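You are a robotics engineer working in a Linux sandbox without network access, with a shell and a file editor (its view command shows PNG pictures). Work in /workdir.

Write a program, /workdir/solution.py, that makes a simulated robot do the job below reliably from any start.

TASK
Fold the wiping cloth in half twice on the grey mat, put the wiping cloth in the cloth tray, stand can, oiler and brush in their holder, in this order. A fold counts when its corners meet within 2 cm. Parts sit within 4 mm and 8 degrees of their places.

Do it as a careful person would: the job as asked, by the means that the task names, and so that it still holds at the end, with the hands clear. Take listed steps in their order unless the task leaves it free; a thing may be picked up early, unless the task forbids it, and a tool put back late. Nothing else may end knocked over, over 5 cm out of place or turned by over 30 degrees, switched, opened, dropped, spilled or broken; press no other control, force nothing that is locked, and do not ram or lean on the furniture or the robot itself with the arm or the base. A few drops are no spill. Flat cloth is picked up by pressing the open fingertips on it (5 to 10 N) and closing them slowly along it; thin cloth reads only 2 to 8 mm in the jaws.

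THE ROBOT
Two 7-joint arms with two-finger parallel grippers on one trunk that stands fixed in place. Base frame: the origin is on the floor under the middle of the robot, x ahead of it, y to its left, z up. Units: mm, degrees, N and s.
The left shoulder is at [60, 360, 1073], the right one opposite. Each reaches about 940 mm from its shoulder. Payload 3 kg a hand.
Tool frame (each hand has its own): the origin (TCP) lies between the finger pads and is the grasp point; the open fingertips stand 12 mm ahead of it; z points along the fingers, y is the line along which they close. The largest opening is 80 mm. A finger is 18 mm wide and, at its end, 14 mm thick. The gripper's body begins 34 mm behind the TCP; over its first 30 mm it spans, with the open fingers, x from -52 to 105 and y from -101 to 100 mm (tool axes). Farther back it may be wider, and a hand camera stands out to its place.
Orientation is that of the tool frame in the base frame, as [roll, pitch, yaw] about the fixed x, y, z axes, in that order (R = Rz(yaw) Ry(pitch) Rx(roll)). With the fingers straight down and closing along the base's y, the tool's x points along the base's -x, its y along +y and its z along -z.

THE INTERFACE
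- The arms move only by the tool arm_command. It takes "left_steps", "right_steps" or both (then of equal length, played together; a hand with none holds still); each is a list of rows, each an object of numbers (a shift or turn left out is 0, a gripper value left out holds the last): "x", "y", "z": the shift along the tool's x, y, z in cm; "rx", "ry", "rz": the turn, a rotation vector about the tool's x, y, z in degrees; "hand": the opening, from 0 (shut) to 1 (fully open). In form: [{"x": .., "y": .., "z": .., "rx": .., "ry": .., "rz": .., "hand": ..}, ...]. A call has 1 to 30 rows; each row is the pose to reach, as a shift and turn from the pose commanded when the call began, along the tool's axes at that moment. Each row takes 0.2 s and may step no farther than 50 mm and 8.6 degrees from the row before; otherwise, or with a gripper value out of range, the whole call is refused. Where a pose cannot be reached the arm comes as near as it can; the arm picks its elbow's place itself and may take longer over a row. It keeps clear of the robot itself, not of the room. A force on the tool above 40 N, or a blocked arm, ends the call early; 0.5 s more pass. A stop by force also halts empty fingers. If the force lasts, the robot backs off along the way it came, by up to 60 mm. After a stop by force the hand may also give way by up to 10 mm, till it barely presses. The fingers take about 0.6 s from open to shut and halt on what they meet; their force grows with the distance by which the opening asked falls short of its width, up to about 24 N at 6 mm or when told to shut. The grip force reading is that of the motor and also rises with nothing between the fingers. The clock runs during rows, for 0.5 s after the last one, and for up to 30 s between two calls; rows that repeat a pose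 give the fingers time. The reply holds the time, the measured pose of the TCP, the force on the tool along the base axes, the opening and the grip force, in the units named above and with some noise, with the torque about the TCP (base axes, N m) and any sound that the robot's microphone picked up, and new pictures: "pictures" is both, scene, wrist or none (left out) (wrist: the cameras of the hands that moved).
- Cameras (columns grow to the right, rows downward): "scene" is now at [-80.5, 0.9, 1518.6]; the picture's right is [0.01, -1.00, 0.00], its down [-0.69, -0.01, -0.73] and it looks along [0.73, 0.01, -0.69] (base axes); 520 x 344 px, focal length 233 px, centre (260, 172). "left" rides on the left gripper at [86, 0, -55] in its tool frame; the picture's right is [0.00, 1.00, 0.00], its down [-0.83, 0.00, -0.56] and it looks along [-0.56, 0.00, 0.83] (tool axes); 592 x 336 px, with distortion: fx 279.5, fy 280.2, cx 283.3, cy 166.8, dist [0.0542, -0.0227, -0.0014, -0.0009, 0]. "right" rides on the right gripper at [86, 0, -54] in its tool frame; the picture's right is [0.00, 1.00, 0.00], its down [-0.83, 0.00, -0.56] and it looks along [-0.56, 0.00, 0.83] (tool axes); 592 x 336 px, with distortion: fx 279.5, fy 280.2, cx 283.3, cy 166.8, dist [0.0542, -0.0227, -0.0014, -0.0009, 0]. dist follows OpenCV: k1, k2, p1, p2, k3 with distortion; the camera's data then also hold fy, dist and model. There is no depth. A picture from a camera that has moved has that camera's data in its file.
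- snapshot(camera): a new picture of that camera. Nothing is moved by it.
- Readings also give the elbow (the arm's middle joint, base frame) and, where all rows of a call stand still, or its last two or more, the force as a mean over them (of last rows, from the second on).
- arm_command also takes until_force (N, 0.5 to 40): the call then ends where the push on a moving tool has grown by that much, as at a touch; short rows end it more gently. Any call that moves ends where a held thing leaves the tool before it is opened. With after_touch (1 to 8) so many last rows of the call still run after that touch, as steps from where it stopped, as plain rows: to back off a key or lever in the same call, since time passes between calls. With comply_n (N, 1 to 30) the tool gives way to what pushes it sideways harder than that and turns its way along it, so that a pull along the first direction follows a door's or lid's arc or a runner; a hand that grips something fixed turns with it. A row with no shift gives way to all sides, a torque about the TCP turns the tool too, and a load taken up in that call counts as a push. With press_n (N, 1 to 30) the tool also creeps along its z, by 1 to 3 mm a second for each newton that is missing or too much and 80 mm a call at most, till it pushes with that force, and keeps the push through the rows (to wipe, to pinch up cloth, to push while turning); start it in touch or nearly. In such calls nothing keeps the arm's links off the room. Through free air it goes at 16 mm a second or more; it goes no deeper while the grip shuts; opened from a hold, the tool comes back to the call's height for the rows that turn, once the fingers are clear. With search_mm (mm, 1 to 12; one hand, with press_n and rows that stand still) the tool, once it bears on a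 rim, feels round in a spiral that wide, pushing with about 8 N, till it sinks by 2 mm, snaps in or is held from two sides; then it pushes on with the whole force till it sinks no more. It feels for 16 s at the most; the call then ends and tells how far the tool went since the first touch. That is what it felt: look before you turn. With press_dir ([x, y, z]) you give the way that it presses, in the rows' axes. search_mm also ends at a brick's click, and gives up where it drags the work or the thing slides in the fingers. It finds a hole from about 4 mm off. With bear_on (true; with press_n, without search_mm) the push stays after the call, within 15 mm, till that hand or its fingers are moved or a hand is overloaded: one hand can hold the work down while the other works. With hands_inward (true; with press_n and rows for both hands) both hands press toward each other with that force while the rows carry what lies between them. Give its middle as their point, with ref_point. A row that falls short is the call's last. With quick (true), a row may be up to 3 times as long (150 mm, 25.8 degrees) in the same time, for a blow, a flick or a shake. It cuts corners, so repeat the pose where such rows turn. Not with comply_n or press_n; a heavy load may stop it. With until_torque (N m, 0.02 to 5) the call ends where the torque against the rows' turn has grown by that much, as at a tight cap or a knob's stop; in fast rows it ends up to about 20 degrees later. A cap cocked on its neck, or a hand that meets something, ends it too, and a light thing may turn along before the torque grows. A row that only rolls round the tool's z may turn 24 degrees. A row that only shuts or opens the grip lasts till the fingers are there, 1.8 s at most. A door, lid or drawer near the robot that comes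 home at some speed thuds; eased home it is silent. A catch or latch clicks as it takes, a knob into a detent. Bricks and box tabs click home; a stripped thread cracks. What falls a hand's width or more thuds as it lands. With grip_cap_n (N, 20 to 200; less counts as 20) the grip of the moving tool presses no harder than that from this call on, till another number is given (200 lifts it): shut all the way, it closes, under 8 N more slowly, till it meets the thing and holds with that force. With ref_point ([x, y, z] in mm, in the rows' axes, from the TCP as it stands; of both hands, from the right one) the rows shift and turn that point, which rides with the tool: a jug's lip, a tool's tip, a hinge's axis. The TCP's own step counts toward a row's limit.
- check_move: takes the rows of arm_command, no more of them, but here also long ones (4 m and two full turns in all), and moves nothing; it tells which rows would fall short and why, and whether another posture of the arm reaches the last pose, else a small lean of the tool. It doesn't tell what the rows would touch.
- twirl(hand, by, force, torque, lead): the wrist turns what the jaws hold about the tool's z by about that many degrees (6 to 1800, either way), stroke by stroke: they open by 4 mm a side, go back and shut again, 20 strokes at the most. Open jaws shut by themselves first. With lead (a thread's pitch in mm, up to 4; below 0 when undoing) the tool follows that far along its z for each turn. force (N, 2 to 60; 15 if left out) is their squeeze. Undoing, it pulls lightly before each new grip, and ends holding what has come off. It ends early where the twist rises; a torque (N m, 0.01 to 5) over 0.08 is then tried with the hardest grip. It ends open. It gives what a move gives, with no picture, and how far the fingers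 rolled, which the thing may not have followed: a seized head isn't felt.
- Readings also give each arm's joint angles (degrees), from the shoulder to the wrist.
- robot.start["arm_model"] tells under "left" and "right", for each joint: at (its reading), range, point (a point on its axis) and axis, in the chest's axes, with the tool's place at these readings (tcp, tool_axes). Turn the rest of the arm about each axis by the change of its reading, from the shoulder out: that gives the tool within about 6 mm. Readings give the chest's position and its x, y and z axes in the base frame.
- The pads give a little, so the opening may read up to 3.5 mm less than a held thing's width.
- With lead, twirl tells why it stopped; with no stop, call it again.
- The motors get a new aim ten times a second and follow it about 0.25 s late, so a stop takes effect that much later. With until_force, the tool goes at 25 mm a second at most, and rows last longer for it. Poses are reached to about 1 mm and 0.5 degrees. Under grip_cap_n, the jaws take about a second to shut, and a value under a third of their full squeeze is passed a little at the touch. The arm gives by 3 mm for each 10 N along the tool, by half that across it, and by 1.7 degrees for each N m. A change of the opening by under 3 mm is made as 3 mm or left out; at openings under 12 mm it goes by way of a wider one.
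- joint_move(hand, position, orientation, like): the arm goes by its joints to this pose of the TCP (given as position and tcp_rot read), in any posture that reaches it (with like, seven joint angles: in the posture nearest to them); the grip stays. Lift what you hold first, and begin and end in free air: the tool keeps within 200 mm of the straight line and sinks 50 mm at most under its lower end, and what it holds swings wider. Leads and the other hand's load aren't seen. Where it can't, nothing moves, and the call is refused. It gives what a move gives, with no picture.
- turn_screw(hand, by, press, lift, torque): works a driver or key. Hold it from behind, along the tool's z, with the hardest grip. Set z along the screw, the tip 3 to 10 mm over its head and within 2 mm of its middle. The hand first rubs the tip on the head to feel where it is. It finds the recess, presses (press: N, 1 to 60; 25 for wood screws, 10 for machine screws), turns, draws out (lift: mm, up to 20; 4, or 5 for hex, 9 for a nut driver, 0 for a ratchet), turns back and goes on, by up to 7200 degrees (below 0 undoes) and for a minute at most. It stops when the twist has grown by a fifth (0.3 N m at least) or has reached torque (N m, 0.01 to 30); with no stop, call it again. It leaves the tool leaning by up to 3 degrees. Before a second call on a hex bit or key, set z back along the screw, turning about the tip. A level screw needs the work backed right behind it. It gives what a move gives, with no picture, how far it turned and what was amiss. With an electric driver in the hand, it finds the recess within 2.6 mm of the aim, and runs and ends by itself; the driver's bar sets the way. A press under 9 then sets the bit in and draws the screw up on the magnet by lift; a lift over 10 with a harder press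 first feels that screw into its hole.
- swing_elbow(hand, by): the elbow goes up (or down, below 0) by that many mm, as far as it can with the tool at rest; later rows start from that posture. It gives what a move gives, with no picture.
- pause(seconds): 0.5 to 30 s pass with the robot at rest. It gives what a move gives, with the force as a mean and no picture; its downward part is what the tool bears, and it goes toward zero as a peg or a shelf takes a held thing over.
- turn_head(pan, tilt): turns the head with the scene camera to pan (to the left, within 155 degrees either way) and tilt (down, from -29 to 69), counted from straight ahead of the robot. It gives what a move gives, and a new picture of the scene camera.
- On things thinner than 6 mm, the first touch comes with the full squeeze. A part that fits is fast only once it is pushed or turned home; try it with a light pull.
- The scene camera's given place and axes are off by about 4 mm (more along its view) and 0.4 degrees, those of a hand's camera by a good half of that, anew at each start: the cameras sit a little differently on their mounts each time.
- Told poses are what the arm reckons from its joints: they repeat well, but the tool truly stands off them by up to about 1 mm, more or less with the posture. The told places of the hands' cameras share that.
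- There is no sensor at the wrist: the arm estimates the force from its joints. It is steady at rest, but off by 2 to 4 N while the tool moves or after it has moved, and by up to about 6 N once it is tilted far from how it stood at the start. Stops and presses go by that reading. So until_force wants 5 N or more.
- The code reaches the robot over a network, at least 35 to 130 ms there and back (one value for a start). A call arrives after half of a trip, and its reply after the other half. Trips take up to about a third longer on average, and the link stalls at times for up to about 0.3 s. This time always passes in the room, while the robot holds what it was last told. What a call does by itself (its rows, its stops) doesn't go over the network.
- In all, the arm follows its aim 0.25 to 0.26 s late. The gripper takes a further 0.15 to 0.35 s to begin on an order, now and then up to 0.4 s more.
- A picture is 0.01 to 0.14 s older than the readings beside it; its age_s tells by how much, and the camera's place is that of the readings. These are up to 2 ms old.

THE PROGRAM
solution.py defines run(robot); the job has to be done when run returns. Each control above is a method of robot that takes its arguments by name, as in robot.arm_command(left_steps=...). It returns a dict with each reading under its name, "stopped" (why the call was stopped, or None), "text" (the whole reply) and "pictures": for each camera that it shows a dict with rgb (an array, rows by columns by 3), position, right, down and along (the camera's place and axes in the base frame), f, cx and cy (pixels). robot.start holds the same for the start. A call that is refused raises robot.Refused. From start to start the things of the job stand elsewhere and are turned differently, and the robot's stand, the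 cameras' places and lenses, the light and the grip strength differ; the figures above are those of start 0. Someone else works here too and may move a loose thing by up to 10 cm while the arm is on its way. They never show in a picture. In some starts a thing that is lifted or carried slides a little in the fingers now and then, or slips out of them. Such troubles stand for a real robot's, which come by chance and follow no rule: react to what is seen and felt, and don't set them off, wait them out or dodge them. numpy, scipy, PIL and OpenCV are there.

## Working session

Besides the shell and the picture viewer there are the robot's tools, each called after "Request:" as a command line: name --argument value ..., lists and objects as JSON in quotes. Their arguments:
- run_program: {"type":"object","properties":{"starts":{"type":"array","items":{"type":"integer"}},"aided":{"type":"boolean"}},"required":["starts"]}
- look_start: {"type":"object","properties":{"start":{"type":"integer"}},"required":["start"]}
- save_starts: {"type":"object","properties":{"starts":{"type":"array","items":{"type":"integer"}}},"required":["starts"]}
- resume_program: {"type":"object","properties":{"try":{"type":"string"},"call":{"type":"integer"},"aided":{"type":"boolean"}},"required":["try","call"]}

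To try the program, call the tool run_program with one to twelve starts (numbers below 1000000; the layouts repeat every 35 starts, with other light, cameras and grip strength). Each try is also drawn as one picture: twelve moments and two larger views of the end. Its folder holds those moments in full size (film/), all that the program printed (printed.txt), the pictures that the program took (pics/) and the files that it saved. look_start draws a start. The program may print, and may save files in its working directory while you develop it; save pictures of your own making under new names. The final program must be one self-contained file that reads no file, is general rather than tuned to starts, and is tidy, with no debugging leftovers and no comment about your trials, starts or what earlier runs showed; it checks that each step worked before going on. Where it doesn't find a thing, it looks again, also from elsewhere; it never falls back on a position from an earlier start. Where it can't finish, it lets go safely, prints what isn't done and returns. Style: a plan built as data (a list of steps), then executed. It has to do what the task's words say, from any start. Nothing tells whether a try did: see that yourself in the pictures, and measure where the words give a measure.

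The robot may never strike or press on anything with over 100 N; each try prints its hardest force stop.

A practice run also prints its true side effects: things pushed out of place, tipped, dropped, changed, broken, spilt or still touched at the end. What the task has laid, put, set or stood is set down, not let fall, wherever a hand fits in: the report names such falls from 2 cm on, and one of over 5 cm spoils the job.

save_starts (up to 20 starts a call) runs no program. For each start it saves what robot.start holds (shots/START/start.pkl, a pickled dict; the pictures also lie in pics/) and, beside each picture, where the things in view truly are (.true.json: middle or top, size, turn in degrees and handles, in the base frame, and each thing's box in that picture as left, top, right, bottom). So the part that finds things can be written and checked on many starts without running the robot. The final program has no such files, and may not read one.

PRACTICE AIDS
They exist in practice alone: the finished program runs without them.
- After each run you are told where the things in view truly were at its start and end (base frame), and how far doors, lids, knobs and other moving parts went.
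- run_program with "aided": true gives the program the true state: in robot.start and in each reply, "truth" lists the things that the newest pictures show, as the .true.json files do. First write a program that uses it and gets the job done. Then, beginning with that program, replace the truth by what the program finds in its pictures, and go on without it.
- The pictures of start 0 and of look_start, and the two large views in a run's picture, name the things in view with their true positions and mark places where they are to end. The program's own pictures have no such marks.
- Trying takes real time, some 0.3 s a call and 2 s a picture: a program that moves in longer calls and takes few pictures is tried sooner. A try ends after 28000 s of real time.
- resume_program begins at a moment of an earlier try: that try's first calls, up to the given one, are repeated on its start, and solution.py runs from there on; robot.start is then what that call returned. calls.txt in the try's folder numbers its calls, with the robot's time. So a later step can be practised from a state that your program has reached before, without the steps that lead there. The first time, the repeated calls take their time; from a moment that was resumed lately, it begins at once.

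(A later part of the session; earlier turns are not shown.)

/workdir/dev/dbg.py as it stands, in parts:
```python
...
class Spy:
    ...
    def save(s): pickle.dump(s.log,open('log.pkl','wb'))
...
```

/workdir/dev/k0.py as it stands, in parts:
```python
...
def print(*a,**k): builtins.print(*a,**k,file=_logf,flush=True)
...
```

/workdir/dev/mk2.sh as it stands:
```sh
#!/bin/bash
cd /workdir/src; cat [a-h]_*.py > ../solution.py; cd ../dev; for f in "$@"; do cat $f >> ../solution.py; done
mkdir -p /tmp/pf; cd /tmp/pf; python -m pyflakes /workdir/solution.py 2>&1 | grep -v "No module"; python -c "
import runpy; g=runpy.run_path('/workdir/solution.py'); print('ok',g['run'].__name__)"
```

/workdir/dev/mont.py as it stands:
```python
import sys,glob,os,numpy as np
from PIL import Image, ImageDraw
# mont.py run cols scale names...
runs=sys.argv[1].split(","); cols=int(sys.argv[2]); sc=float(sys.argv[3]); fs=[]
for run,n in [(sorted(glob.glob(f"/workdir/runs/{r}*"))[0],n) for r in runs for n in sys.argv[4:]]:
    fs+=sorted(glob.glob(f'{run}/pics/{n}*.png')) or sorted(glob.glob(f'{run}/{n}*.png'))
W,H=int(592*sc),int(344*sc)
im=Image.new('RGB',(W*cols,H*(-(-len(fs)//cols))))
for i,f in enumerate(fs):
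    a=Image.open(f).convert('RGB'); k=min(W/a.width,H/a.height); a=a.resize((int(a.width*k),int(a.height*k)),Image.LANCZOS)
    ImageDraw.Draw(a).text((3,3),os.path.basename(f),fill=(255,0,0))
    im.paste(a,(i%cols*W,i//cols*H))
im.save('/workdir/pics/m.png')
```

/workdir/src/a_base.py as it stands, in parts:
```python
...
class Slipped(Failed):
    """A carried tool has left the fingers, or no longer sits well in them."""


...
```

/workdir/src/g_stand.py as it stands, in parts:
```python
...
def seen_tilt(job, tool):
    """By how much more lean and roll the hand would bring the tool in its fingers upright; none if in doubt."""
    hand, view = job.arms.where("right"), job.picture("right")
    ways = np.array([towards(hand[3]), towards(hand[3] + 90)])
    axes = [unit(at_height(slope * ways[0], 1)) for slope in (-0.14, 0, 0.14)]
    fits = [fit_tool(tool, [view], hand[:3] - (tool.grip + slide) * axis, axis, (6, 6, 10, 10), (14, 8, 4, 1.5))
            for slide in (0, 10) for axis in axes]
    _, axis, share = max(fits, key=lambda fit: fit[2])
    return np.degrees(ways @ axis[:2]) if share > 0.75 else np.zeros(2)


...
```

```bash
cd /workdir; for d in 070_start126 069_start1 054_start17 055_start79 055_start83 054_start35 056_start79; do echo == $d; grep -v "share\|taken\|LIKE" runs/$d/log.txt | grep -B4 -A3 "^SLIP .* out" | cut -c1-260; done
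```

```text
== 070_start126
[111] stand_in_holder>pick_up t=249.7  | r [ 793.2 -308.1  828.8   29.9   20.3    0.1] F[-0.6, 0.3, -0.2] e=164 o=37.5 g=0.1 
[112] close_on>jaws>jaws t=252.4  | r [ 793.  -308.6  828.6   29.9   20.2    0.2] F[-0.5, 0.3, -0.3] e=164 o=17.5 g=39.1 
ROUTE [ 793.  -308.6  750.3   29.9] [ 762.6 -299.2  750.3   29.9] [ 686.7 -275.9  750.3   29.9] [ 641.1 -262.   750.3   37.5] [ 641.1 -262.   785.9   45. ] [ 641.3 -192.4  785.9   45. ]
[113] stand_in_holder>carry_to_hole t=258.7  | r [ 641.1 -261.8  874.5   45.    20.3   -0. ] F[0.5, 0.6, -0.8] e=260 o=11.5 g=0.0 stopped in row 23 (right hand): the held thing left the tool; the commanded pose is now the measured one
SLIP brush out [ 641. -262.  874.]
[114] after_slip>jaws>jaws t=260.9  | r [ 641.2 -261.8  874.3   45.    20.3   -0. ] F[0.4, 0.5, -0.9] e=260 o=37.0 g=0.1 
[115] after_slip>lift t=262.4  | r [ 640.8 -262.1  934.3   45.    20.3   -0. ] F[-0.4, -0.8, -1.8] e=286 o=37.0 g=0.0 
[116] park>travel t=265.2  | r [ 450.2 -429.8 1050.5    0.1    0.3   -0.1] F[0.6, -0.3, 0.1] e=311 o=37.0 g=0.2 
--
[179] stand_in_holder>pick_up t=409.0  | r [ 679.9 -348.2  829.3   30.3   19.9    0.1] F[-0.1, 0.9, 1.3] e=226 o=37.2 g=0.0 
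[180] close_on>jaws>jaws t=411.8  | r [ 679.9 -348.3  829.3   30.3   19.9    0.1] F[0.0, 0.9, 1.3] e=226 o=17.5 g=39.3 
ROUTE [ 679.7 -348.2  750.3   30.3] [ 672.  -331.   750.3   30.3] [ 652.7 -287.8  750.3   30.3] [ 641.1 -262.   750.3   37.7] [ 641.1 -262.   785.9   45. ] [ 641.3 -192.4  785.9   45. ]
[181] stand_in_holder>carry_to_hole t=416.8  | r [ 640.9 -260.7  875.    45.1   19.9   -0.3] F[-0.4, -0.3, -0.7] e=259 o=0.2 g=0.1 stopped in row 17 (right hand): the held thing left the tool; the commanded pose is now the measured one
SLIP brush out [ 641. -261.  875.]
[182] after_slip>jaws>jaws t=418.7  | r [ 640.9 -260.7  875.    45.1   19.9   -0.3] F[-0.4, -0.3, -0.8] e=259 o=37.0 g=0.1 
[183] after_slip>lift t=420.3  | r [ 640.5 -261.1  934.7   45.1   19.9   -0.3] F[0.5, 0.7, -1.4] e=285 o=37.0 g=0.1 
[184] park>travel t=423.0  | r [ 450.  -430.1 1050.1   -0.     0.1   -0.1] F[2.1, -1.1, 0.1] e=308 o=37.0 g=0.2 
== 069_start1
[186] stand_in_holder>pick_up t=424.9  | r [ 641.9 -275.1  829.3   30.4   20.3   -0.2] F[-0.3, 0.0, -0.9] e=238 o=36.7 g=0.1 
[187] close_on>jaws>jaws t=428.0  | r [ 641.7 -274.3  829.8   30.4   20.1   -0.3] F[-0.1, 0.6, -0.9] e=239 o=17.7 g=19.6 
ROUTE [ 641.4 -274.3  750.7   30.4] [ 641.5 -271.9  750.7   30.4] [ 641.7 -265.9  750.7   30.4] [ 641.8 -262.3  750.7   37.7] [ 641.8 -262.3  786.1   45. ] [ 642.  -192.7  786.1   45. ]
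[188] stand_in_holder>carry_to_hole t=431.4  | r [ 641.8 -262.1  876.3   45.2   20.     0. ] F[-0.6, 0.3, -1.2] e=251 o=11.2 g=0.1 stopped in row 11 (right hand): the held thing left the tool; the commanded pose is now the measured one
SLIP brush out [ 642. -262.  876.]
[189] after_slip>jaws>jaws t=433.6  | r [ 641.8 -262.1  876.2   45.1   19.9   -0. ] F[-0.1, 0.5, -0.8] e=251 o=37.1 g=0.0 
[190] after_slip>lift t=435.3  | r [ 641.4 -262.6  936.3   45.1   19.9   -0. ] F[-0.7, 0.4, -0.5] e=278 o=37.1 g=0.0 
[191] park>travel t=438.2  | r [ 449.8 -429.4 1051.4    0.3    0.1    0. ] F[0.3, 0.4, 0.0] e=291 o=37.1 g=0.0 
== 054_start17
[52] stand_in_holder>pick_up t=127.4  | r [ 630.4 -284.6  849.5   29.6   20.3    0.2] F[0.4, -1.0, 2.2] e=258 o=55.0 g=0.1 
[53] pick_up>close_on>jaws t=130.2  | r [ 630.4 -284.6  849.7   29.6   20.3    0.2] F[-0.7, -1.7, 1.6] e=259 o=34.5 g=22.8 
ROUTE [ 631.1 -284.5  749.6   29.6] [ 633.3 -279.1  749.6   29.6] [ 638.7 -265.7  749.6   29.6] [ 641.9 -257.6  749.6   29.8] [ 641.9 -257.6  785.9   30. ] [642.1 -84.1 785.9  30. ]
[54] stand_in_holder>carry_to_hole t=134.3  | r [ 641.6 -257.8  895.7   30.1   20.3   -0. ] F[-0.5, -0.4, 0.9] e=275 o=16.8 g=0.1 stopped in row 11 (right hand): the held thing left the tool; the commanded pose is now the measured one
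SLIP can out [ 642. -258.  896.]
[55] after_slip>after_slip>jaws t=135.8  | r [ 641.5 -257.8  895.9   30.1   20.3   -0. ] F[-0.8, -0.6, 0.4] e=275 o=54.0 g=0.1 
[56] after_slip>lift t=137.4  | r [ 640.7 -257.7  955.3   30.1   20.3   -0. ] F[-0.6, -0.7, -1.2] e=296 o=54.0 g=0.0 
[57] park>travel t=139.7  | r [ 449.5 -429.7 1049.9    0.    -0.1   -0.1] F[-0.1, -0.8, 1.5] e=319 o=54.0 g=0.1 
== 055_start79
[130] stand_in_holder>pick_up t=325.9  | r [ 640.8 -307.5  850.1   29.9   20.     0.1] F[0.8, 0.5, 0.7] e=255 o=54.6 g=0.0 
[131] pick_up>close_on>jaws t=329.2  | r [ 640.8 -307.6  850.3   29.9   20.     0. ] F[0.4, 0.2, 0.4] e=255 o=34.4 g=33.0 
ROUTE [ 640.8 -307.6  750.3   29.9] [ 641.1 -297.3  750.3   29.9] [ 641.8 -271.8  750.3   29.9] [ 642.3 -256.4  750.3   29.9] [ 642.3 -256.4  786.1   30. ] [641.3 -82.9 786.1  30. ]
[132] stand_in_holder>carry_to_hole t=333.2  | r [ 642.  -256.2  896.8   29.9   20.2   -0.1] F[1.6, -0.5, 0.0] e=275 o=24.4 g=0.1 stopped in row 12 (right hand): the held thing left the tool; the commanded pose is now the measured one
SLIP can out [ 642. -256.  897.]
[133] after_slip>after_slip>jaws t=334.8  | r [ 642.  -256.5  897.    29.9   20.1   -0. ] F[0.7, -0.1, -0.4] e=275 o=54.4 g=0.0 
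[134] after_slip>lift t=336.4  | r [ 641.9 -256.4  956.5   29.8   20.     0. ] F[0.5, -0.6, 0.4] e=296 o=54.4 g=0.1 
[135] park>travel t=338.7  | r [ 450.5 -429.9 1050.1    0.1    0.1    0. ] F[0.5, -0.1, -0.7] e=319 o=54.4 g=0.0 
== 055_start83
[123] stand_in_holder>pick_up t=308.5  | r [ 667.6 -314.3  850.3   30.3   20.3   -0.2] F[-2.8, 0.8, 0.5] e=243 o=54.5 g=0.1 
[124] pick_up>close_on>jaws t=311.2  | r [ 667.7 -314.2  850.4   30.3   20.1   -0.3] F[-0.2, -0.9, 0.7] e=243 o=34.8 g=23.7 
ROUTE [ 667.7 -314.   750.    30.3] [ 668.4 -302.5  750.    30.3] [ 670.  -273.7  750.    30.3] [ 671.  -256.4  750.    30.2] [ 671.  -256.4  786.1   30. ] [641.4 -82.9 786.1  30. ]
[125] stand_in_holder>carry_to_hole t=316.0  | r [ 670.4 -256.4  895.8   30.3   19.9   -0.1] F[-1.4, -0.1, -1.7] e=262 o=15.1 g=0.0 stopped in row 13 (right hand): the held thing left the tool; the commanded pose is now the measured one
SLIP can out [ 670. -256.  896.]
[126] after_slip>after_slip>jaws t=317.6  | r [ 670.4 -256.7  896.    30.3   19.9   -0.1] F[-1.7, -1.4, -1.3] e=262 o=54.3 g=0.0 
[127] after_slip>lift t=319.1  | r [ 670.  -256.4  956.    30.3   19.9   -0.1] F[-1.6, -1.5, 0.4] e=285 o=54.3 g=0.1 
[128] park>travel t=321.7  | r [ 450.  -429.1 1050.3   -0.     0.3    0.1] F[-2.2, -1.4, -1.2] e=318 o=54.3 g=0.1 
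== 054_start35
HOLD brush change [0.3 0.  0.3] err [-0.4 -0.7  0.2] true tilt 0 est 0.4
[116] carry_to_hole>insert t=252.2  | r [ 641.8 -192.1  871.6   44.9   19.8   -0.2] F[0.4, -0.7, -2.2] e=255 o=17.9 g=40.7 
[117] carry_to_hole>insert t=253.9  | r [ 641.1 -192.1  861.5   44.9   19.8   -0.2] F[0.1, -2.9, -1.4] e=250 o=17.9 g=40.9 
[118] carry_to_hole>insert t=255.3  | r [ 645.  -189.6  855.2   45.1   20.5   -0.3] F[4.8, -0.8, -0.5] e=245 o=0.0 g=32.2 stopped in row 4 (right hand): the held thing left the tool; the commanded pose is now the measured one
SLIP brush out [ 645. -190.  855.]
[119] after_slip>after_slip>jaws t=257.5  | r [ 646.  -188.7  855.5   45.    20.3   -0.2] F[1.1, -2.3, -0.6] e=245 o=37.0 g=0.0 
[120] after_slip>lift t=259.1  | r [ 642.8 -190.8  914.6   45.    20.3   -0.2] F[0.0, -3.1, -1.7] e=273 o=37.0 g=0.1 
[121] look>travel t=261.0  | r [ 554.3 -176.1  988.7   25.4   20.1   -0.2] F[-0.3, -4.1, -1.5] e=320 o=37.0 g=0.1 
== 056_start79
[160] stand_in_holder>carry_to_hole t=386.3  | r [ 642.5 -266.6  869.9   59.7   20.1   -0. ] F[1.3, -0.5, -0.4] e=250 o=15.0 g=33.2 
[161] carry_to_hole>check>check>picture t=None right 
HOLD oiler change [-1.2  0.  -0.9] err [ 0.6 -0.4  1.3] true tilt 0 est 0.4
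[162] stand_in_holder>carry_to_hole t=388.0  | r [ 642.2 -224.3  868.4   59.9   19.8    0.1] F[-0.3, -0.4, 0.1] e=247 o=0.0 g=23.3 stopped in row 5 (right hand): the held thing left the tool; the commanded pose is now the measured one
SLIP oiler out [ 642. -224.  868.]
[163] after_slip>after_slip>jaws t=389.4  | r [ 642.4 -224.9  868.3   59.9   19.8    0. ] F[0.3, -0.5, 1.1] e=247 o=36.0 g=0.0 
[164] after_slip>lift t=391.0  | r [ 641.7 -224.1  928.6   59.9   19.8    0. ] F[0.4, -0.2, 0.0] e=274 o=36.0 g=0.0 
[165] park>travel t=394.1  | r [ 449.7 -429.8 1050.     0.     0.1    0.1] F[0.8, 1.1, -0.6] e=307 o=36.0 g=0.0 
```

```bash
cd /workdir; python - <<'E'
def sub(p,old,new):
    s=open(p).read(); assert s.count(old)==1,(p,old); open(p,'w').write(s.replace(old,new))
sub('src/a_base.py','"""A carried tool has left the fingers, or no longer sits well in them."""','"""A carried tool has left the fingers, no longer sits well in them, or has caught on something."""')
sub('src/g_stand.py','"""By how much more lean and roll the hand would bring the tool in its fingers upright; none if in doubt."""','"""How much more lean and roll of the hand would bring the tool in its fingers upright; zero if in doubt."""')
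E
cd dev; ./mk2.sh; awk 'length>120{print FILENAME": "FNR}' ../solution.py; grep -n "open(\|pickle\|truth\|say(\|log(" ../solution.py; cp ../solution.py clean_071.py; cp -r ../src src_bak_071
```

```text
ok run
703:        widest, narrowest = (search_outline(first, -np.log(first.rgb[..., 0] + 10), [flat_circle(0, t.hole)], top,
```

Request:
run_program --starts '[136,137,138,139,140,141,142,143,144,145,146,147]'

```text
start 136: the program ran to its end; ended at 492 s after 219 calls; force stops 0; side effects: none; picture: runs/071_start136/film.png
truly, at the start (base frame, mm): wiping cloth middle [765.0, 195.0, 742.0], its own corners [[604.0, 327.0, 741.0], [633.0, 33.0, 741.0], [926.0, 79.0, 741.0], [899.0, 343.0, 741.0]], 95% lying open; grey mat top [760.0, 200.0, 740.0], turned -90.0 degrees; cloth tray top [818.0, -135.0, 744.0], turned -90.0 degrees; cleaner can middle [614.0, -290.0, 802.0], turned -122.0 degrees; oiler middle [680.0, -290.0, 792.0], turned -108.0 degrees; dusting brush middle [733.0, -349.0, 799.0], turned -118.0 degrees
truly, at the end (base frame, mm): wiping cloth middle [820.0, -134.0, 748.0], its own corners [[745.0, -200.0, 747.0], [742.0, -200.0, 749.0], [743.0, -198.0, 750.0], [751.0, -200.0, 745.0]], 26% lying open; grey mat top [760.0, 200.0, 740.0], turned -90.0 degrees; cloth tray top [818.0, -135.0, 744.0], turned -90.0 degrees; cleaner can middle [641.0, -82.0, 808.0], turned -122.0 degrees; oiler middle [642.0, -143.0, 798.0], turned -63.0 degrees; dusting brush middle [641.0, -192.0, 805.0], turned -102.0 degrees
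The cloth is folded and in its tray; can, oiler and brush stand in the holder.

start 137: the program ran to its end; ended at 522 s after 228 calls; force stops 0; side effects: none; picture: runs/071_start137/film.png
truly, at the start (base frame, mm): wiping cloth middle [765.0, 195.0, 742.0], its own corners [[604.0, 327.0, 741.0], [633.0, 33.0, 741.0], [926.0, 79.0, 741.0], [899.0, 343.0, 741.0]], 95% lying open; grey mat top [760.0, 200.0, 740.0], turned -90.0 degrees; cloth tray top [818.0, -135.0, 744.0], turned -90.0 degrees; cleaner can middle [616.0, -349.0, 802.0], turned -105.0 degrees; oiler middle [614.0, -278.0, 792.0], turned -86.0 degrees; dusting brush middle [744.0, -324.0, 799.0], turned -63.0 degrees; cloth tray middle [818.0, -135.0, 755.0], turned -90.0 degrees
truly, at the end (base frame, mm): wiping cloth middle [817.0, -134.0, 748.0], its own corners [[740.0, -199.0, 747.0], [740.0, -201.0, 749.0], [742.0, -200.0, 750.0], [747.0, -199.0, 745.0]], 26% lying open; grey mat top [760.0, 200.0, 740.0], turned -90.0 degrees; cloth tray top [818.0, -135.0, 744.0], turned -90.0 degrees; cleaner can middle [642.0, -84.0, 808.0], turned -106.0 degrees; oiler middle [642.0, -144.0, 798.0], turned -56.0 degrees; dusting brush middle [642.0, -192.0, 805.0], turned -48.0 degrees
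The cloth is folded and in its tray; can, oiler and brush stand in the holder.

start 138: the program ran to its end; ended at 486 s after 211 calls; force stops 0; side effects: none; picture: runs/071_start138/film.png
truly, at the start (base frame, mm): wiping cloth middle [765.0, 195.0, 742.0], its own corners [[604.0, 327.0, 741.0], [633.0, 33.0, 741.0], [926.0, 79.0, 741.0], [899.0, 343.0, 741.0]], 95% lying open; grey mat top [760.0, 200.0, 740.0], turned -90.0 degrees; cloth tray top [818.0, -135.0, 744.0], turned -90.0 degrees; cleaner can middle [635.0, -315.0, 802.0], turned -101.0 degrees; oiler middle [714.0, -278.0, 792.0], turned -103.0 degrees; dusting brush middle [781.0, -290.0, 799.0], turned -50.0 degrees; cloth tray middle [818.0, -135.0, 755.0], turned -90.0 degrees
truly, at the end (base frame, mm): wiping cloth middle [815.0, -133.0, 748.0], its own corners [[738.0, -198.0, 747.0], [737.0, -199.0, 749.0], [739.0, -197.0, 751.0], [746.0, -198.0, 745.0]], 26% lying open; grey mat top [760.0, 200.0, 740.0], turned -90.0 degrees; cloth tray top [818.0, -135.0, 744.0], turned -90.0 degrees; cleaner can middle [641.0, -83.0, 808.0], turned -101.0 degrees; oiler middle [641.0, -144.0, 798.0], turned -72.0 degrees; dusting brush middle [642.0, -192.0, 805.0], turned -35.0 degrees
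The cloth is folded and in its tray; can, oiler and brush stand in the holder.

start 139: the program ran to its end; ended at 553 s after 240 calls; force stops 0; side effects: none; picture: runs/071_start139/film.png
truly, at the start (base frame, mm): wiping cloth middle [765.0, 195.0, 742.0], its own corners [[604.0, 327.0, 741.0], [633.0, 33.0, 741.0], [926.0, 79.0, 741.0], [899.0, 343.0, 741.0]], 95% lying open; grey mat top [760.0, 200.0, 740.0], turned -90.0 degrees; cloth tray top [818.0, -135.0, 744.0], turned -90.0 degrees; cleaner can middle [625.0, -284.0, 802.0], turned -121.0 degrees; oiler middle [704.0, -354.0, 792.0], turned -87.0 degrees; dusting brush middle [836.0, -293.0, 799.0], turned -57.0 degrees
truly, at the end (base frame, mm): wiping cloth middle [818.0, -137.0, 748.0], its own corners [[747.0, -205.0, 747.0], [742.0, -207.0, 749.0], [743.0, -204.0, 750.0], [750.0, -204.0, 745.0]], 26% lying open; grey mat top [760.0, 200.0, 740.0], turned -90.0 degrees; cloth tray top [818.0, -135.0, 744.0], turned -90.0 degrees; cleaner can middle [642.0, -84.0, 808.0], turned -121.0 degrees; oiler middle [642.0, -144.0, 798.0], turned -27.0 degrees; dusting brush middle [642.0, -193.0, 805.0], turned -42.0 degrees
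The cloth is folded and in its tray; can, oiler and brush stand in the holder.

start 140: the program ran to its end; ended at 500 s after 214 calls; force stops 0; side effects: none; picture: runs/071_start140/film.png
truly, at the start (base frame, mm): wiping cloth middle [765.0, 195.0, 742.0], its own corners [[604.0, 327.0, 741.0], [633.0, 33.0, 741.0], [926.0, 79.0, 741.0], [899.0, 343.0, 741.0]], 95% lying open; grey mat top [760.0, 200.0, 740.0], turned -90.0 degrees; cloth tray top [818.0, -135.0, 744.0], turned -90.0 degrees; cleaner can middle [654.0, -308.0, 802.0], turned -65.0 degrees; oiler middle [858.0, -324.0, 792.0], turned -79.0 degrees; dusting brush middle [785.0, -331.0, 799.0], turned -78.0 degrees
truly, at the end (base frame, mm): wiping cloth middle [818.0, -134.0, 748.0], its own corners [[743.0, -199.0, 747.0], [742.0, -204.0, 749.0], [744.0, -202.0, 750.0], [749.0, -199.0, 745.0]], 25% lying open; grey mat top [760.0, 200.0, 740.0], turned -90.0 degrees; cloth tray top [818.0, -135.0, 744.0], turned -90.0 degrees; cleaner can middle [641.0, -83.0, 808.0], turned -65.0 degrees; oiler middle [642.0, -144.0, 798.0], turned -78.0 degrees; dusting brush middle [642.0, -193.0, 805.0], turned -63.0 degrees
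The cloth is folded and in its tray; can, oiler and brush stand in the holder.

start 141: the program ran to its end; ended at 546 s after 235 calls; force stops 0; side effects: none; picture: runs/071_start141/film.png
truly, at the start (base frame, mm): wiping cloth middle [765.0, 195.0, 742.0], its own corners [[604.0, 327.0, 741.0], [633.0, 33.0, 741.0], [926.0, 79.0, 741.0], [899.0, 343.0, 741.0]], 95% lying open; grey mat top [760.0, 200.0, 740.0], turned -90.0 degrees; cloth tray top [818.0, -135.0, 744.0], turned -90.0 degrees; cleaner can middle [628.0, -323.0, 802.0], turned -94.0 degrees; oiler middle [731.0, -333.0, 792.0], turned -125.0 degrees; dusting brush middle [849.0, -315.0, 799.0], turned -89.0 degrees
truly, at the end (base frame, mm): wiping cloth middle [818.0, -136.0, 748.0], its own corners [[746.0, -203.0, 747.0], [742.0, -205.0, 749.0], [743.0, -202.0, 750.0], [750.0, -203.0, 745.0]], 25% lying open; grey mat top [760.0, 200.0, 740.0], turned -90.0 degrees; cloth tray top [818.0, -135.0, 744.0], turned -90.0 degrees; cleaner can middle [642.0, -83.0, 808.0], turned -90.0 degrees; oiler middle [642.0, -143.0, 798.0], turned -94.0 degrees; dusting brush middle [642.0, -193.0, 805.0], turned -74.0 degrees
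The cloth is folded and in its tray; can, oiler and brush stand in the holder.

start 142: the program ran to its end; ended at 487 s after 211 calls; force stops 0; side effects: none; picture: runs/071_start142/film.png
truly, at the start (base frame, mm): wiping cloth middle [765.0, 195.0, 742.0], its own corners [[604.0, 327.0, 741.0], [633.0, 33.0, 741.0], [926.0, 79.0, 741.0], [899.0, 343.0, 741.0]], 95% lying open; grey mat top [760.0, 200.0, 740.0], turned -90.0 degrees; cloth tray top [818.0, -135.0, 744.0], turned -90.0 degrees; cleaner can middle [600.0, -264.0, 802.0], turned -120.0 degrees; oiler middle [651.0, -328.0, 792.0], turned -87.0 degrees; dusting brush middle [716.0, -311.0, 799.0], turned -97.0 degrees
truly, at the end (base frame, mm): wiping cloth middle [817.0, -133.0, 748.0], its own corners [[740.0, -197.0, 747.0], [737.0, -197.0, 749.0], [740.0, -196.0, 751.0], [748.0, -198.0, 745.0]], 26% lying open; grey mat top [760.0, 200.0, 740.0], turned -90.0 degrees; cloth tray top [818.0, -135.0, 744.0], turned -90.0 degrees; cleaner can middle [642.0, -82.0, 808.0], turned -120.0 degrees; oiler middle [642.0, -143.0, 798.0], turned -57.0 degrees; dusting brush middle [641.0, -192.0, 805.0], turned -83.0 degrees
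The cloth is folded and in its tray; can, oiler and brush stand in the holder.

start 143: the program ran to its end; ended at 496 s after 213 calls; force stops 0; side effects: none; picture: runs/071_start143/film.png
truly, at the start (base frame, mm): wiping cloth middle [765.0, 195.0, 742.0], its own corners [[604.0, 327.0, 741.0], [633.0, 33.0, 741.0], [926.0, 79.0, 741.0], [899.0, 343.0, 741.0]], 95% lying open; grey mat top [760.0, 200.0, 740.0], turned -90.0 degrees; cloth tray top [818.0, -135.0, 744.0], turned -90.0 degrees; cleaner can middle [596.0, -336.0, 802.0], turned -70.0 degrees; oiler middle [828.0, -326.0, 792.0], turned -91.0 degrees; dusting brush middle [704.0, -327.0, 799.0], turned -98.0 degrees; cloth tray middle [818.0, -135.0, 755.0], turned -90.0 degrees
truly, at the end (base frame, mm): wiping cloth middle [819.0, -135.0, 748.0], its own corners [[747.0, -202.0, 747.0], [743.0, -205.0, 749.0], [744.0, -202.0, 750.0], [751.0, -202.0, 745.0]], 25% lying open; grey mat top [760.0, 200.0, 740.0], turned -90.0 degrees; cloth tray top [818.0, -135.0, 744.0], turned -90.0 degrees; cleaner can middle [642.0, -84.0, 808.0], turned -69.0 degrees; oiler middle [642.0, -144.0, 798.0], turned -61.0 degrees; dusting brush middle [642.0, -192.0, 805.0], turned -83.0 degrees
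The cloth is folded and in its tray; can, oiler and brush stand in the holder.

start 144: the program ran to its end; ended at 482 s after 212 calls; force stops 0; side effects: none; picture: runs/071_start144/film.png
truly, at the start (base frame, mm): wiping cloth middle [765.0, 195.0, 742.0], its own corners [[604.0, 327.0, 741.0], [633.0, 33.0, 741.0], [926.0, 79.0, 741.0], [899.0, 343.0, 741.0]], 95% lying open; grey mat top [760.0, 200.0, 740.0], turned -90.0 degrees; cloth tray top [818.0, -135.0, 744.0], turned -90.0 degrees; cleaner can middle [586.0, -308.0, 802.0], turned -89.0 degrees; oiler middle [734.0, -287.0, 792.0], turned -116.0 degrees; dusting brush middle [706.0, -337.0, 799.0], turned -56.0 degrees
truly, at the end (base frame, mm): wiping cloth middle [818.0, -135.0, 748.0], its own corners [[744.0, -201.0, 747.0], [739.0, -201.0, 749.0], [741.0, -199.0, 750.0], [749.0, -201.0, 745.0]], 26% lying open; grey mat top [760.0, 200.0, 740.0], turned -90.0 degrees; cloth tray top [818.0, -135.0, 744.0], turned -90.0 degrees; cleaner can middle [641.0, -82.0, 808.0], turned -90.0 degrees; oiler middle [642.0, -144.0, 798.0], turned 20.0 degrees; dusting brush middle [643.0, -193.0, 805.0], turned -42.0 degrees
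The cloth is folded and in its tray; can, oiler and brush stand in the holder.

start 145: the program ran to its end; ended at 480 s after 212 calls; force stops 0; side effects: none; picture: runs/071_start145/film.png
truly, at the start (base frame, mm): wiping cloth middle [765.0, 195.0, 742.0], its own corners [[604.0, 327.0, 741.0], [633.0, 33.0, 741.0], [926.0, 79.0, 741.0], [899.0, 343.0, 741.0]], 95% lying open; grey mat top [760.0, 200.0, 740.0], turned -90.0 degrees; cloth tray top [818.0, -135.0, 744.0], turned -90.0 degrees; cleaner can middle [646.0, -328.0, 802.0], turned -85.0 degrees; oiler middle [732.0, -332.0, 792.0], turned -68.0 degrees; dusting brush middle [739.0, -285.0, 799.0], turned -76.0 degrees
truly, at the end (base frame, mm): wiping cloth middle [817.0, -134.0, 748.0], its own corners [[743.0, -199.0, 747.0], [739.0, -201.0, 749.0], [741.0, -198.0, 750.0], [747.0, -199.0, 745.0]], 26% lying open; grey mat top [760.0, 200.0, 740.0], turned -90.0 degrees; cloth tray top [818.0, -135.0, 744.0], turned -90.0 degrees; cleaner can middle [641.0, -82.0, 808.0], turned -85.0 degrees; oiler middle [641.0, -144.0, 798.0], turned -69.0 degrees; dusting brush middle [642.0, -192.0, 805.0], turned -59.0 degrees
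The cloth is folded and in its tray; can, oiler and brush stand in the holder.

start 146: the program ran to its end; ended at 492 s after 211 calls; force stops 0; side effects: none; picture: runs/071_start146/film.png
truly, at the start (base frame, mm): wiping cloth middle [765.0, 195.0, 742.0], its own corners [[604.0, 327.0, 741.0], [633.0, 33.0, 741.0], [926.0, 79.0, 741.0], [899.0, 343.0, 741.0]], 95% lying open; grey mat top [760.0, 200.0, 740.0], turned -90.0 degrees; cloth tray top [818.0, -135.0, 744.0], turned -90.0 degrees; cleaner can middle [593.0, -320.0, 802.0], turned -77.0 degrees; oiler middle [790.0, -349.0, 792.0], turned -107.0 degrees; dusting brush middle [780.0, -280.0, 799.0], turned -112.0 degrees
truly, at the end (base frame, mm): wiping cloth middle [819.0, -132.0, 748.0], its own corners [[740.0, -195.0, 747.0], [739.0, -196.0, 749.0], [741.0, -195.0, 750.0], [748.0, -197.0, 745.0]], 26% lying open; grey mat top [760.0, 200.0, 740.0], turned -90.0 degrees; cloth tray top [818.0, -135.0, 744.0], turned -90.0 degrees; cleaner can middle [641.0, -82.0, 808.0], turned -77.0 degrees; oiler middle [642.0, -144.0, 798.0], turned -92.0 degrees; dusting brush middle [642.0, -192.0, 805.0], turned -96.0 degrees
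The cloth is folded and in its tray; can, oiler and brush stand in the holder.

start 147: the program ran to its end; ended at 487 s after 211 calls; force stops 0; side effects: none; picture: runs/071_start147/film.png
truly, at the start (base frame, mm): wiping cloth middle [765.0, 195.0, 742.0], its own corners [[604.0, 327.0, 741.0], [633.0, 33.0, 741.0], [926.0, 79.0, 741.0], [899.0, 343.0, 741.0]], 95% lying open; grey mat top [760.0, 200.0, 740.0], turned -90.0 degrees; cloth tray top [818.0, -135.0, 744.0], turned -90.0 degrees; cleaner can middle [611.0, -287.0, 802.0], turned -114.0 degrees; oiler middle [692.0, -314.0, 792.0], turned -59.0 degrees; dusting brush middle [764.0, -346.0, 799.0], turned -54.0 degrees
truly, at the end (base frame, mm): wiping cloth middle [818.0, -135.0, 748.0], its own corners [[744.0, -201.0, 747.0], [742.0, -206.0, 749.0], [743.0, -202.0, 750.0], [749.0, -200.0, 745.0]], 25% lying open; grey mat top [760.0, 200.0, 740.0], turned -90.0 degrees; cloth tray top [818.0, -135.0, 744.0], turned -90.0 degrees; cleaner can middle [642.0, -83.0, 808.0], turned -114.0 degrees; oiler middle [642.0, -143.0, 798.0], turned -29.0 degrees; dusting brush middle [642.0, -193.0, 805.0], turned -39.0 degrees
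The cloth is folded and in its tray; can, oiler and brush stand in the holder.
```

```bash
cd /workdir; cat > dev/calls.py <<'E'
import sys,glob,difflib
def rd(s):
    L=[l.split() for l in open(glob.glob(f'/workdir/runs/{sys.argv[1]}_start{s}/calls.txt')[0]) if l.strip()[0].isdigit()]
    out=[];p=0
    for l in L:
        t=float(l[1]); out.append((int(l[0]),round(t-p,1),l[3][0])); p=t
    return out
ref=rd(sys.argv[2])
for s in sys.argv[3:]:
    a=rd(s); print('==',s,len(a))
    for op,i1,i2,j1,j2 in difflib.SequenceMatcher(None,[x[2] for x in ref],[x[2] for x in a],autojunk=False).get_opcodes():
        if op!='equal': print('   ',op,'ref',i1+1,i2-i1,':',' '.join(f'{n}:{d}{k}' for n,d,k in a[max(0,j1-4):j2+3]))
E
python dev/calls.py 071 138 136 137 139 140 141 143 144 145; grep -l check_move runs/071*/calls.txt
```

```text
== 136 219
    insert ref 66 0 : 62:1.6a 63:2.2a 64:3.9a 65:0.9j 66:4.4a 67:0.0s 68:4.5a 69:1.6a 70:1.1a 71:1.4a 72:5.4a 73:1.1a 74:4.6a 75:0.0s 76:3.7a
== 137 228
    insert ref 65 0 : 61:5.2a 62:4.5a 63:2.0a 64:2.2a 65:4.1a 66:0.8j 67:4.4a 68:0.1s
    insert ref 66 0 : 63:2.0a 64:2.2a 65:4.1a 66:0.8j 67:4.4a 68:0.1s 69:4.7a 70:1.6a 71:1.1a 72:1.4a 73:5.6a 74:1.0a 75:4.7a 76:0.1s 77:3.6a
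    insert ref 118 0 : 123:1.6a 124:2.0a 125:4.2a 126:5.0j 127:3.4a 128:0.1s 129:3.8j 130:1.3t 131:3.6a 132:0.1s 133:3.5a 134:0.1s 135:3.2a 136:0.1s 137:18.4j
== 139 240
    insert ref 66 0 : 62:1.6a 63:2.2a 64:4.0a 65:0.9j 66:4.6a 67:0.1s 68:4.4a 69:1.7a 70:1.1a 71:1.4a 72:5.6a 73:1.0a 74:4.7a 75:0.1s 76:3.6a
    insert ref 166 0 : 170:2.7a 171:5.5a 172:0.1s 173:3.7a 174:0.1s 175:4.3a 176:1.6a 177:3.2a 178:1.8j 179:3.6a 180:0.1s 181:3.4a 182:0.2s 183:3.2a 184:0.1s 185:13.8a 186:0.1s 187:2.5a 188:1.2a 189:0.1s 190:1.0a 191:2.9a 192:4.0a 193:0.1s 194:3.2a 195:1.3a 196:0.1s 197:1.4a
== 140 214
    insert ref 94 0 : 90:3.8j 91:1.1t 92:4.0a 93:0.2s 94:3.3a 95:0.2s 96:3.8j 97:5.0a 98:1.7a
    insert ref 164 0 : 162:0.1s 163:1.0a 164:2.6a 165:9.0a 166:3.6a 167:0.1s 168:3.3a 169:1.3a
== 141 235
    insert ref 138 0 : 134:2.8a 135:5.2a 136:0.1s 137:4.0a 138:0.1s 139:3.0a 140:1.0a 141:1.5a 142:2.6a 143:1.6a 144:2.6a 145:1.4j 146:3.6a 147:0.1s 148:3.4a 149:0.1s 150:3.2a 151:0.1s 152:18.6a 153:0.1s 154:2.2a 155:1.2a 156:0.1s 157:1.0a 158:3.0a 159:4.0a 160:0.1s 161:4.3a 162:1.2a 163:0.1s 164:1.5a
== 143 213
    insert ref 51 0 : 47:0.1s 48:5.4a 49:0.1s 50:0.1s 51:1.7a 52:1.6a 53:1.0a 54:1.6a
    insert ref 164 0 : 161:0.1s 162:1.0a 163:3.2a 164:7.8a 165:4.0a 166:0.1s 167:3.1a 168:1.2a
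== 144 212
    insert ref 164 0 : 160:0.1s 161:0.9a 162:3.0a 163:5.3a 164:3.9a 165:0.1s 166:3.3a 167:1.2a
== 145 212
    insert ref 51 0 : 47:0.1s 48:5.4a 49:0.0s 50:0.1s 51:1.7a 52:1.5a 53:1.0a 54:1.6a
```

```bash
cd /workdir; sed -n '126,160p' runs/071_start137/calls.txt | tr '\n' ';'; echo; for s in 137 139 141; do ls runs/071_start$s/pics | grep png | tail -42 | tr '\n' ' '; echo; echo; done
```

```text
126 302.0 s joint_move;127 305.4 s arm_command;128 305.5 s snapshot;129 309.3 s joint_move;130 310.6 s turn_head;131 314.2 s arm_command;132 314.3 s snapshot;133 317.8 s arm_command;134 317.9 s snapshot;135 321.1 s arm_command;136 321.2 s snapshot;137 339.6 s joint_move;138 340.9 s turn_head;139 345.0 s arm_command;140 345.1 s snapshot;141 348.5 s arm_command;142 348.6 s snapshot;143 351.8 s arm_command;144 351.9 s snapshot;145 361.4 s arm_command;146 361.5 s snapshot;147 363.9 s arm_command;148 365.1 s arm_command;149 365.3 s snapshot;150 366.2 s arm_command;151 369.1 s arm_command;152 375.4 s arm_command;153 375.5 s snapshot;154 379.4 s arm_command;155 380.7 s arm_command;156 380.8 s snapshot;157 382.2 s arm_command;158 384.0 s arm_command;159 386.8 s arm_command;160 388.8 s arm_command;
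124_left.png 126_scene.png 128_right.png 138_left.png 142_right.png 148_scene.png 158_right.png 161_scene.png 163_right.png 165_right.png 167_right.png 170_scene.png 172_right.png 174_right.png 176_right.png 179_right.png 182_right.png 186_right.png 190_right.png 197_right.png 199_right.png 203_right.png 205_right.png 207_right.png 209_right.png 213_right.png 217_right.png 220_right.png 228_right.png 230_right.png 233_right.png 235_right.png 237_right.png 240_right.png 243_right.png 247_right.png 250_right.png 258_right.png 260_right.png 262_right.png 264_right.png 266_right.png 

137_left.png 141_right.png 147_scene.png 157_right.png 160_scene.png 162_right.png 164_right.png 166_right.png 169_right.png 172_right.png 176_right.png 179_right.png 187_right.png 189_right.png 193_right.png 195_right.png 197_right.png 200_right.png 203_right.png 207_right.png 209_right.png 216_right.png 218_right.png 220_right.png 223_right.png 226_right.png 230_right.png 233_right.png 241_right.png 243_right.png 246_right.png 248_right.png 250_right.png 253_right.png 256_right.png 260_right.png 263_right.png 271_right.png 273_right.png 275_right.png 277_right.png 279_right.png 

129_left.png 132_right.png 138_scene.png 148_right.png 151_scene.png 153_right.png 155_right.png 157_right.png 160_right.png 163_right.png 167_right.png 169_right.png 179_right.png 181_right.png 184_right.png 186_right.png 190_right.png 194_right.png 197_right.png 205_right.png 207_right.png 210_right.png 212_right.png 215_right.png 217_right.png 220_right.png 225_right.png 228_right.png 235_right.png 237_right.png 241_right.png 243_right.png 245_right.png 247_right.png 250_right.png 255_right.png 258_right.png 265_right.png 267_right.png 269_right.png 271_right.png 274_right.png 
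```

```bash
cd /workdir; python dev/mont.py 071_start137 3 0.6 163 165 167 172 174 176; cp pics/m.png pics/a.png; python dev/mont.py 071_start139 3 0.6 203 207 209 216 218 220; cp pics/m.png pics/b.png; python dev/mont.py 071_start141 3 0.6 163 167 169 179 181 184; cp pics/m.png pics/c.png; python -c "
from PIL import Image
import numpy as np
Image.fromarray(np.vstack([np.array(Image.open(f'/workdir/pics/{k}.png')) for k in 'abc'])).save('/workdir/pics/m.png')"
```

```text
(no output)
```

View /workdir/pics/m.png

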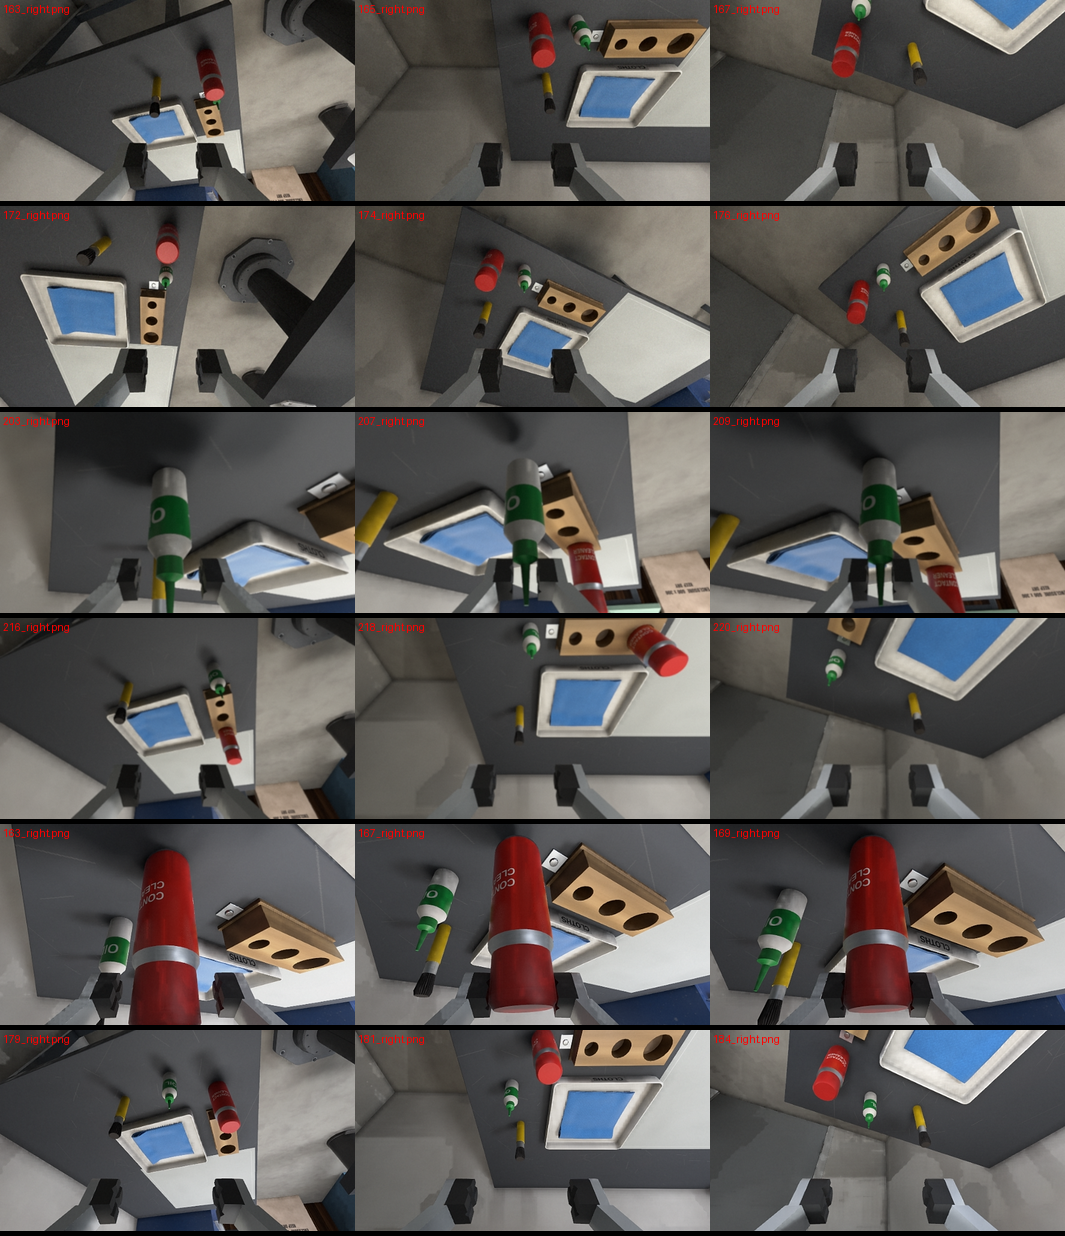

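```bash
cd /workdir; cmp solution.py dev/clean_071.py && cmp solution.py runs/071_start147/solution.py && echo "solution.py is the tested build"; grep -n "#" solution.py | grep -vi -- "-----" | cut -c1-150 | head -50
```

```text
solution.py is the tested build
22:TIP = 12.0  # the fingertips stand this far ahead of the TCP
99:        self.tool_width = None  # of the tool that the right hand carries
100:        self.aim = {h: pose((0, 0), 0) for h in HANDS}  # the pose that each hand was last told
225:# How strongly a pixel shows a colour; each is linear across an edge.
235:FINGER_ROW = 238  # a hand's camera shows its own fingers below this row
285:# An outline is an array of three rows: points, the way along it, and the way out of the shape.
391:    profile: tuple  # (height, radius) from the foot up
392:    bands: tuple    # (from, to, colour); the first band has the colour that marks the tool
393:    grip: float     # height at which the fingers take it
394:    hole: float     # radius of its hole in the holder ...
395:    seat: float     # ... and how far that lies from the holder's middle
488:    for rises in ((90,), (0,), (-20, 20, 40, 65)):  # standing, lying, leaning
505:# The hand as boxes in its tool frame: (x from, to, half width in y, z from, to).
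531:BENCH_HEIGHT = 740.0  # the usual height of a bench; the fingertips feel the true one
535:TAB_SIZE = (25.0, 30.0)  # of the screw tab at each end of the holder
536:CLEAR = 165.0  # a TCP this far over the bench passes over everything on it
537:HIGH = 230.0   # from this far up an arm may swing by its joints
538:ELBOW_UP = (0, -2, 0, 127, 0, 55, 0)  # joint angles
539:CAMERA = vec(86, 0, -55)  # a hand's camera in its tool frame ...
540:SIGHT = vec(-0.415, 0, 0.91)  # ... and the middle of what it sees past the fingers
579:        self.front = None  # its centre is where the mat's right side would meet the bench's front edge
580:        self.holes = {}   # tool: middle of its hole
581:        self.places = {}  # tool: (foot, axis)
582:        self.homes = {}   # tool: where it first stood on the bench
629:         "holder": ("wood", HOLDER_SIZE, HOLDER_HEIGHT - 6, 5)}  # colour, size, height of the outline, search step
680:              (-150, -100, -165, -20, 350), (-60, -80, -90, 0, 380))  # point on the mat, yaw, lean, distance
757:OVERHANG = {2: 19.0, 4: 23.0}  # how far so many layers of cloth stand out over an edge without drooping much
758:LANE = 94.0      # how far left of the mat's right side the cloth's middle lies while it overhangs
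759:SLIDING_FORCE = 8.0  # N
760:SLANT = 52.0     # of the fingers from upright when they take an overhang
761:WRIST_OVER = {"left": (-45, 9, 70, 145, -145, 31, 65),  # joint angles for that
851:            continue  # the strip still lies crosswise
1020:    arms.move({"right": shifted(laid, at_height(10 * ahead, 6))}, 30, step=4, rest=2)  # the fold springs open
1164:        self.foot, self.axis = np.array([foot - hand[:3], axis]) @ tool_axes(hand) * (1, 0, 1)  # the jaws centre it
1165:        self.lean = np.degrees(np.arctan2(-self.axis[0], -self.axis[2]))  # of the hand, with the tool upright
```

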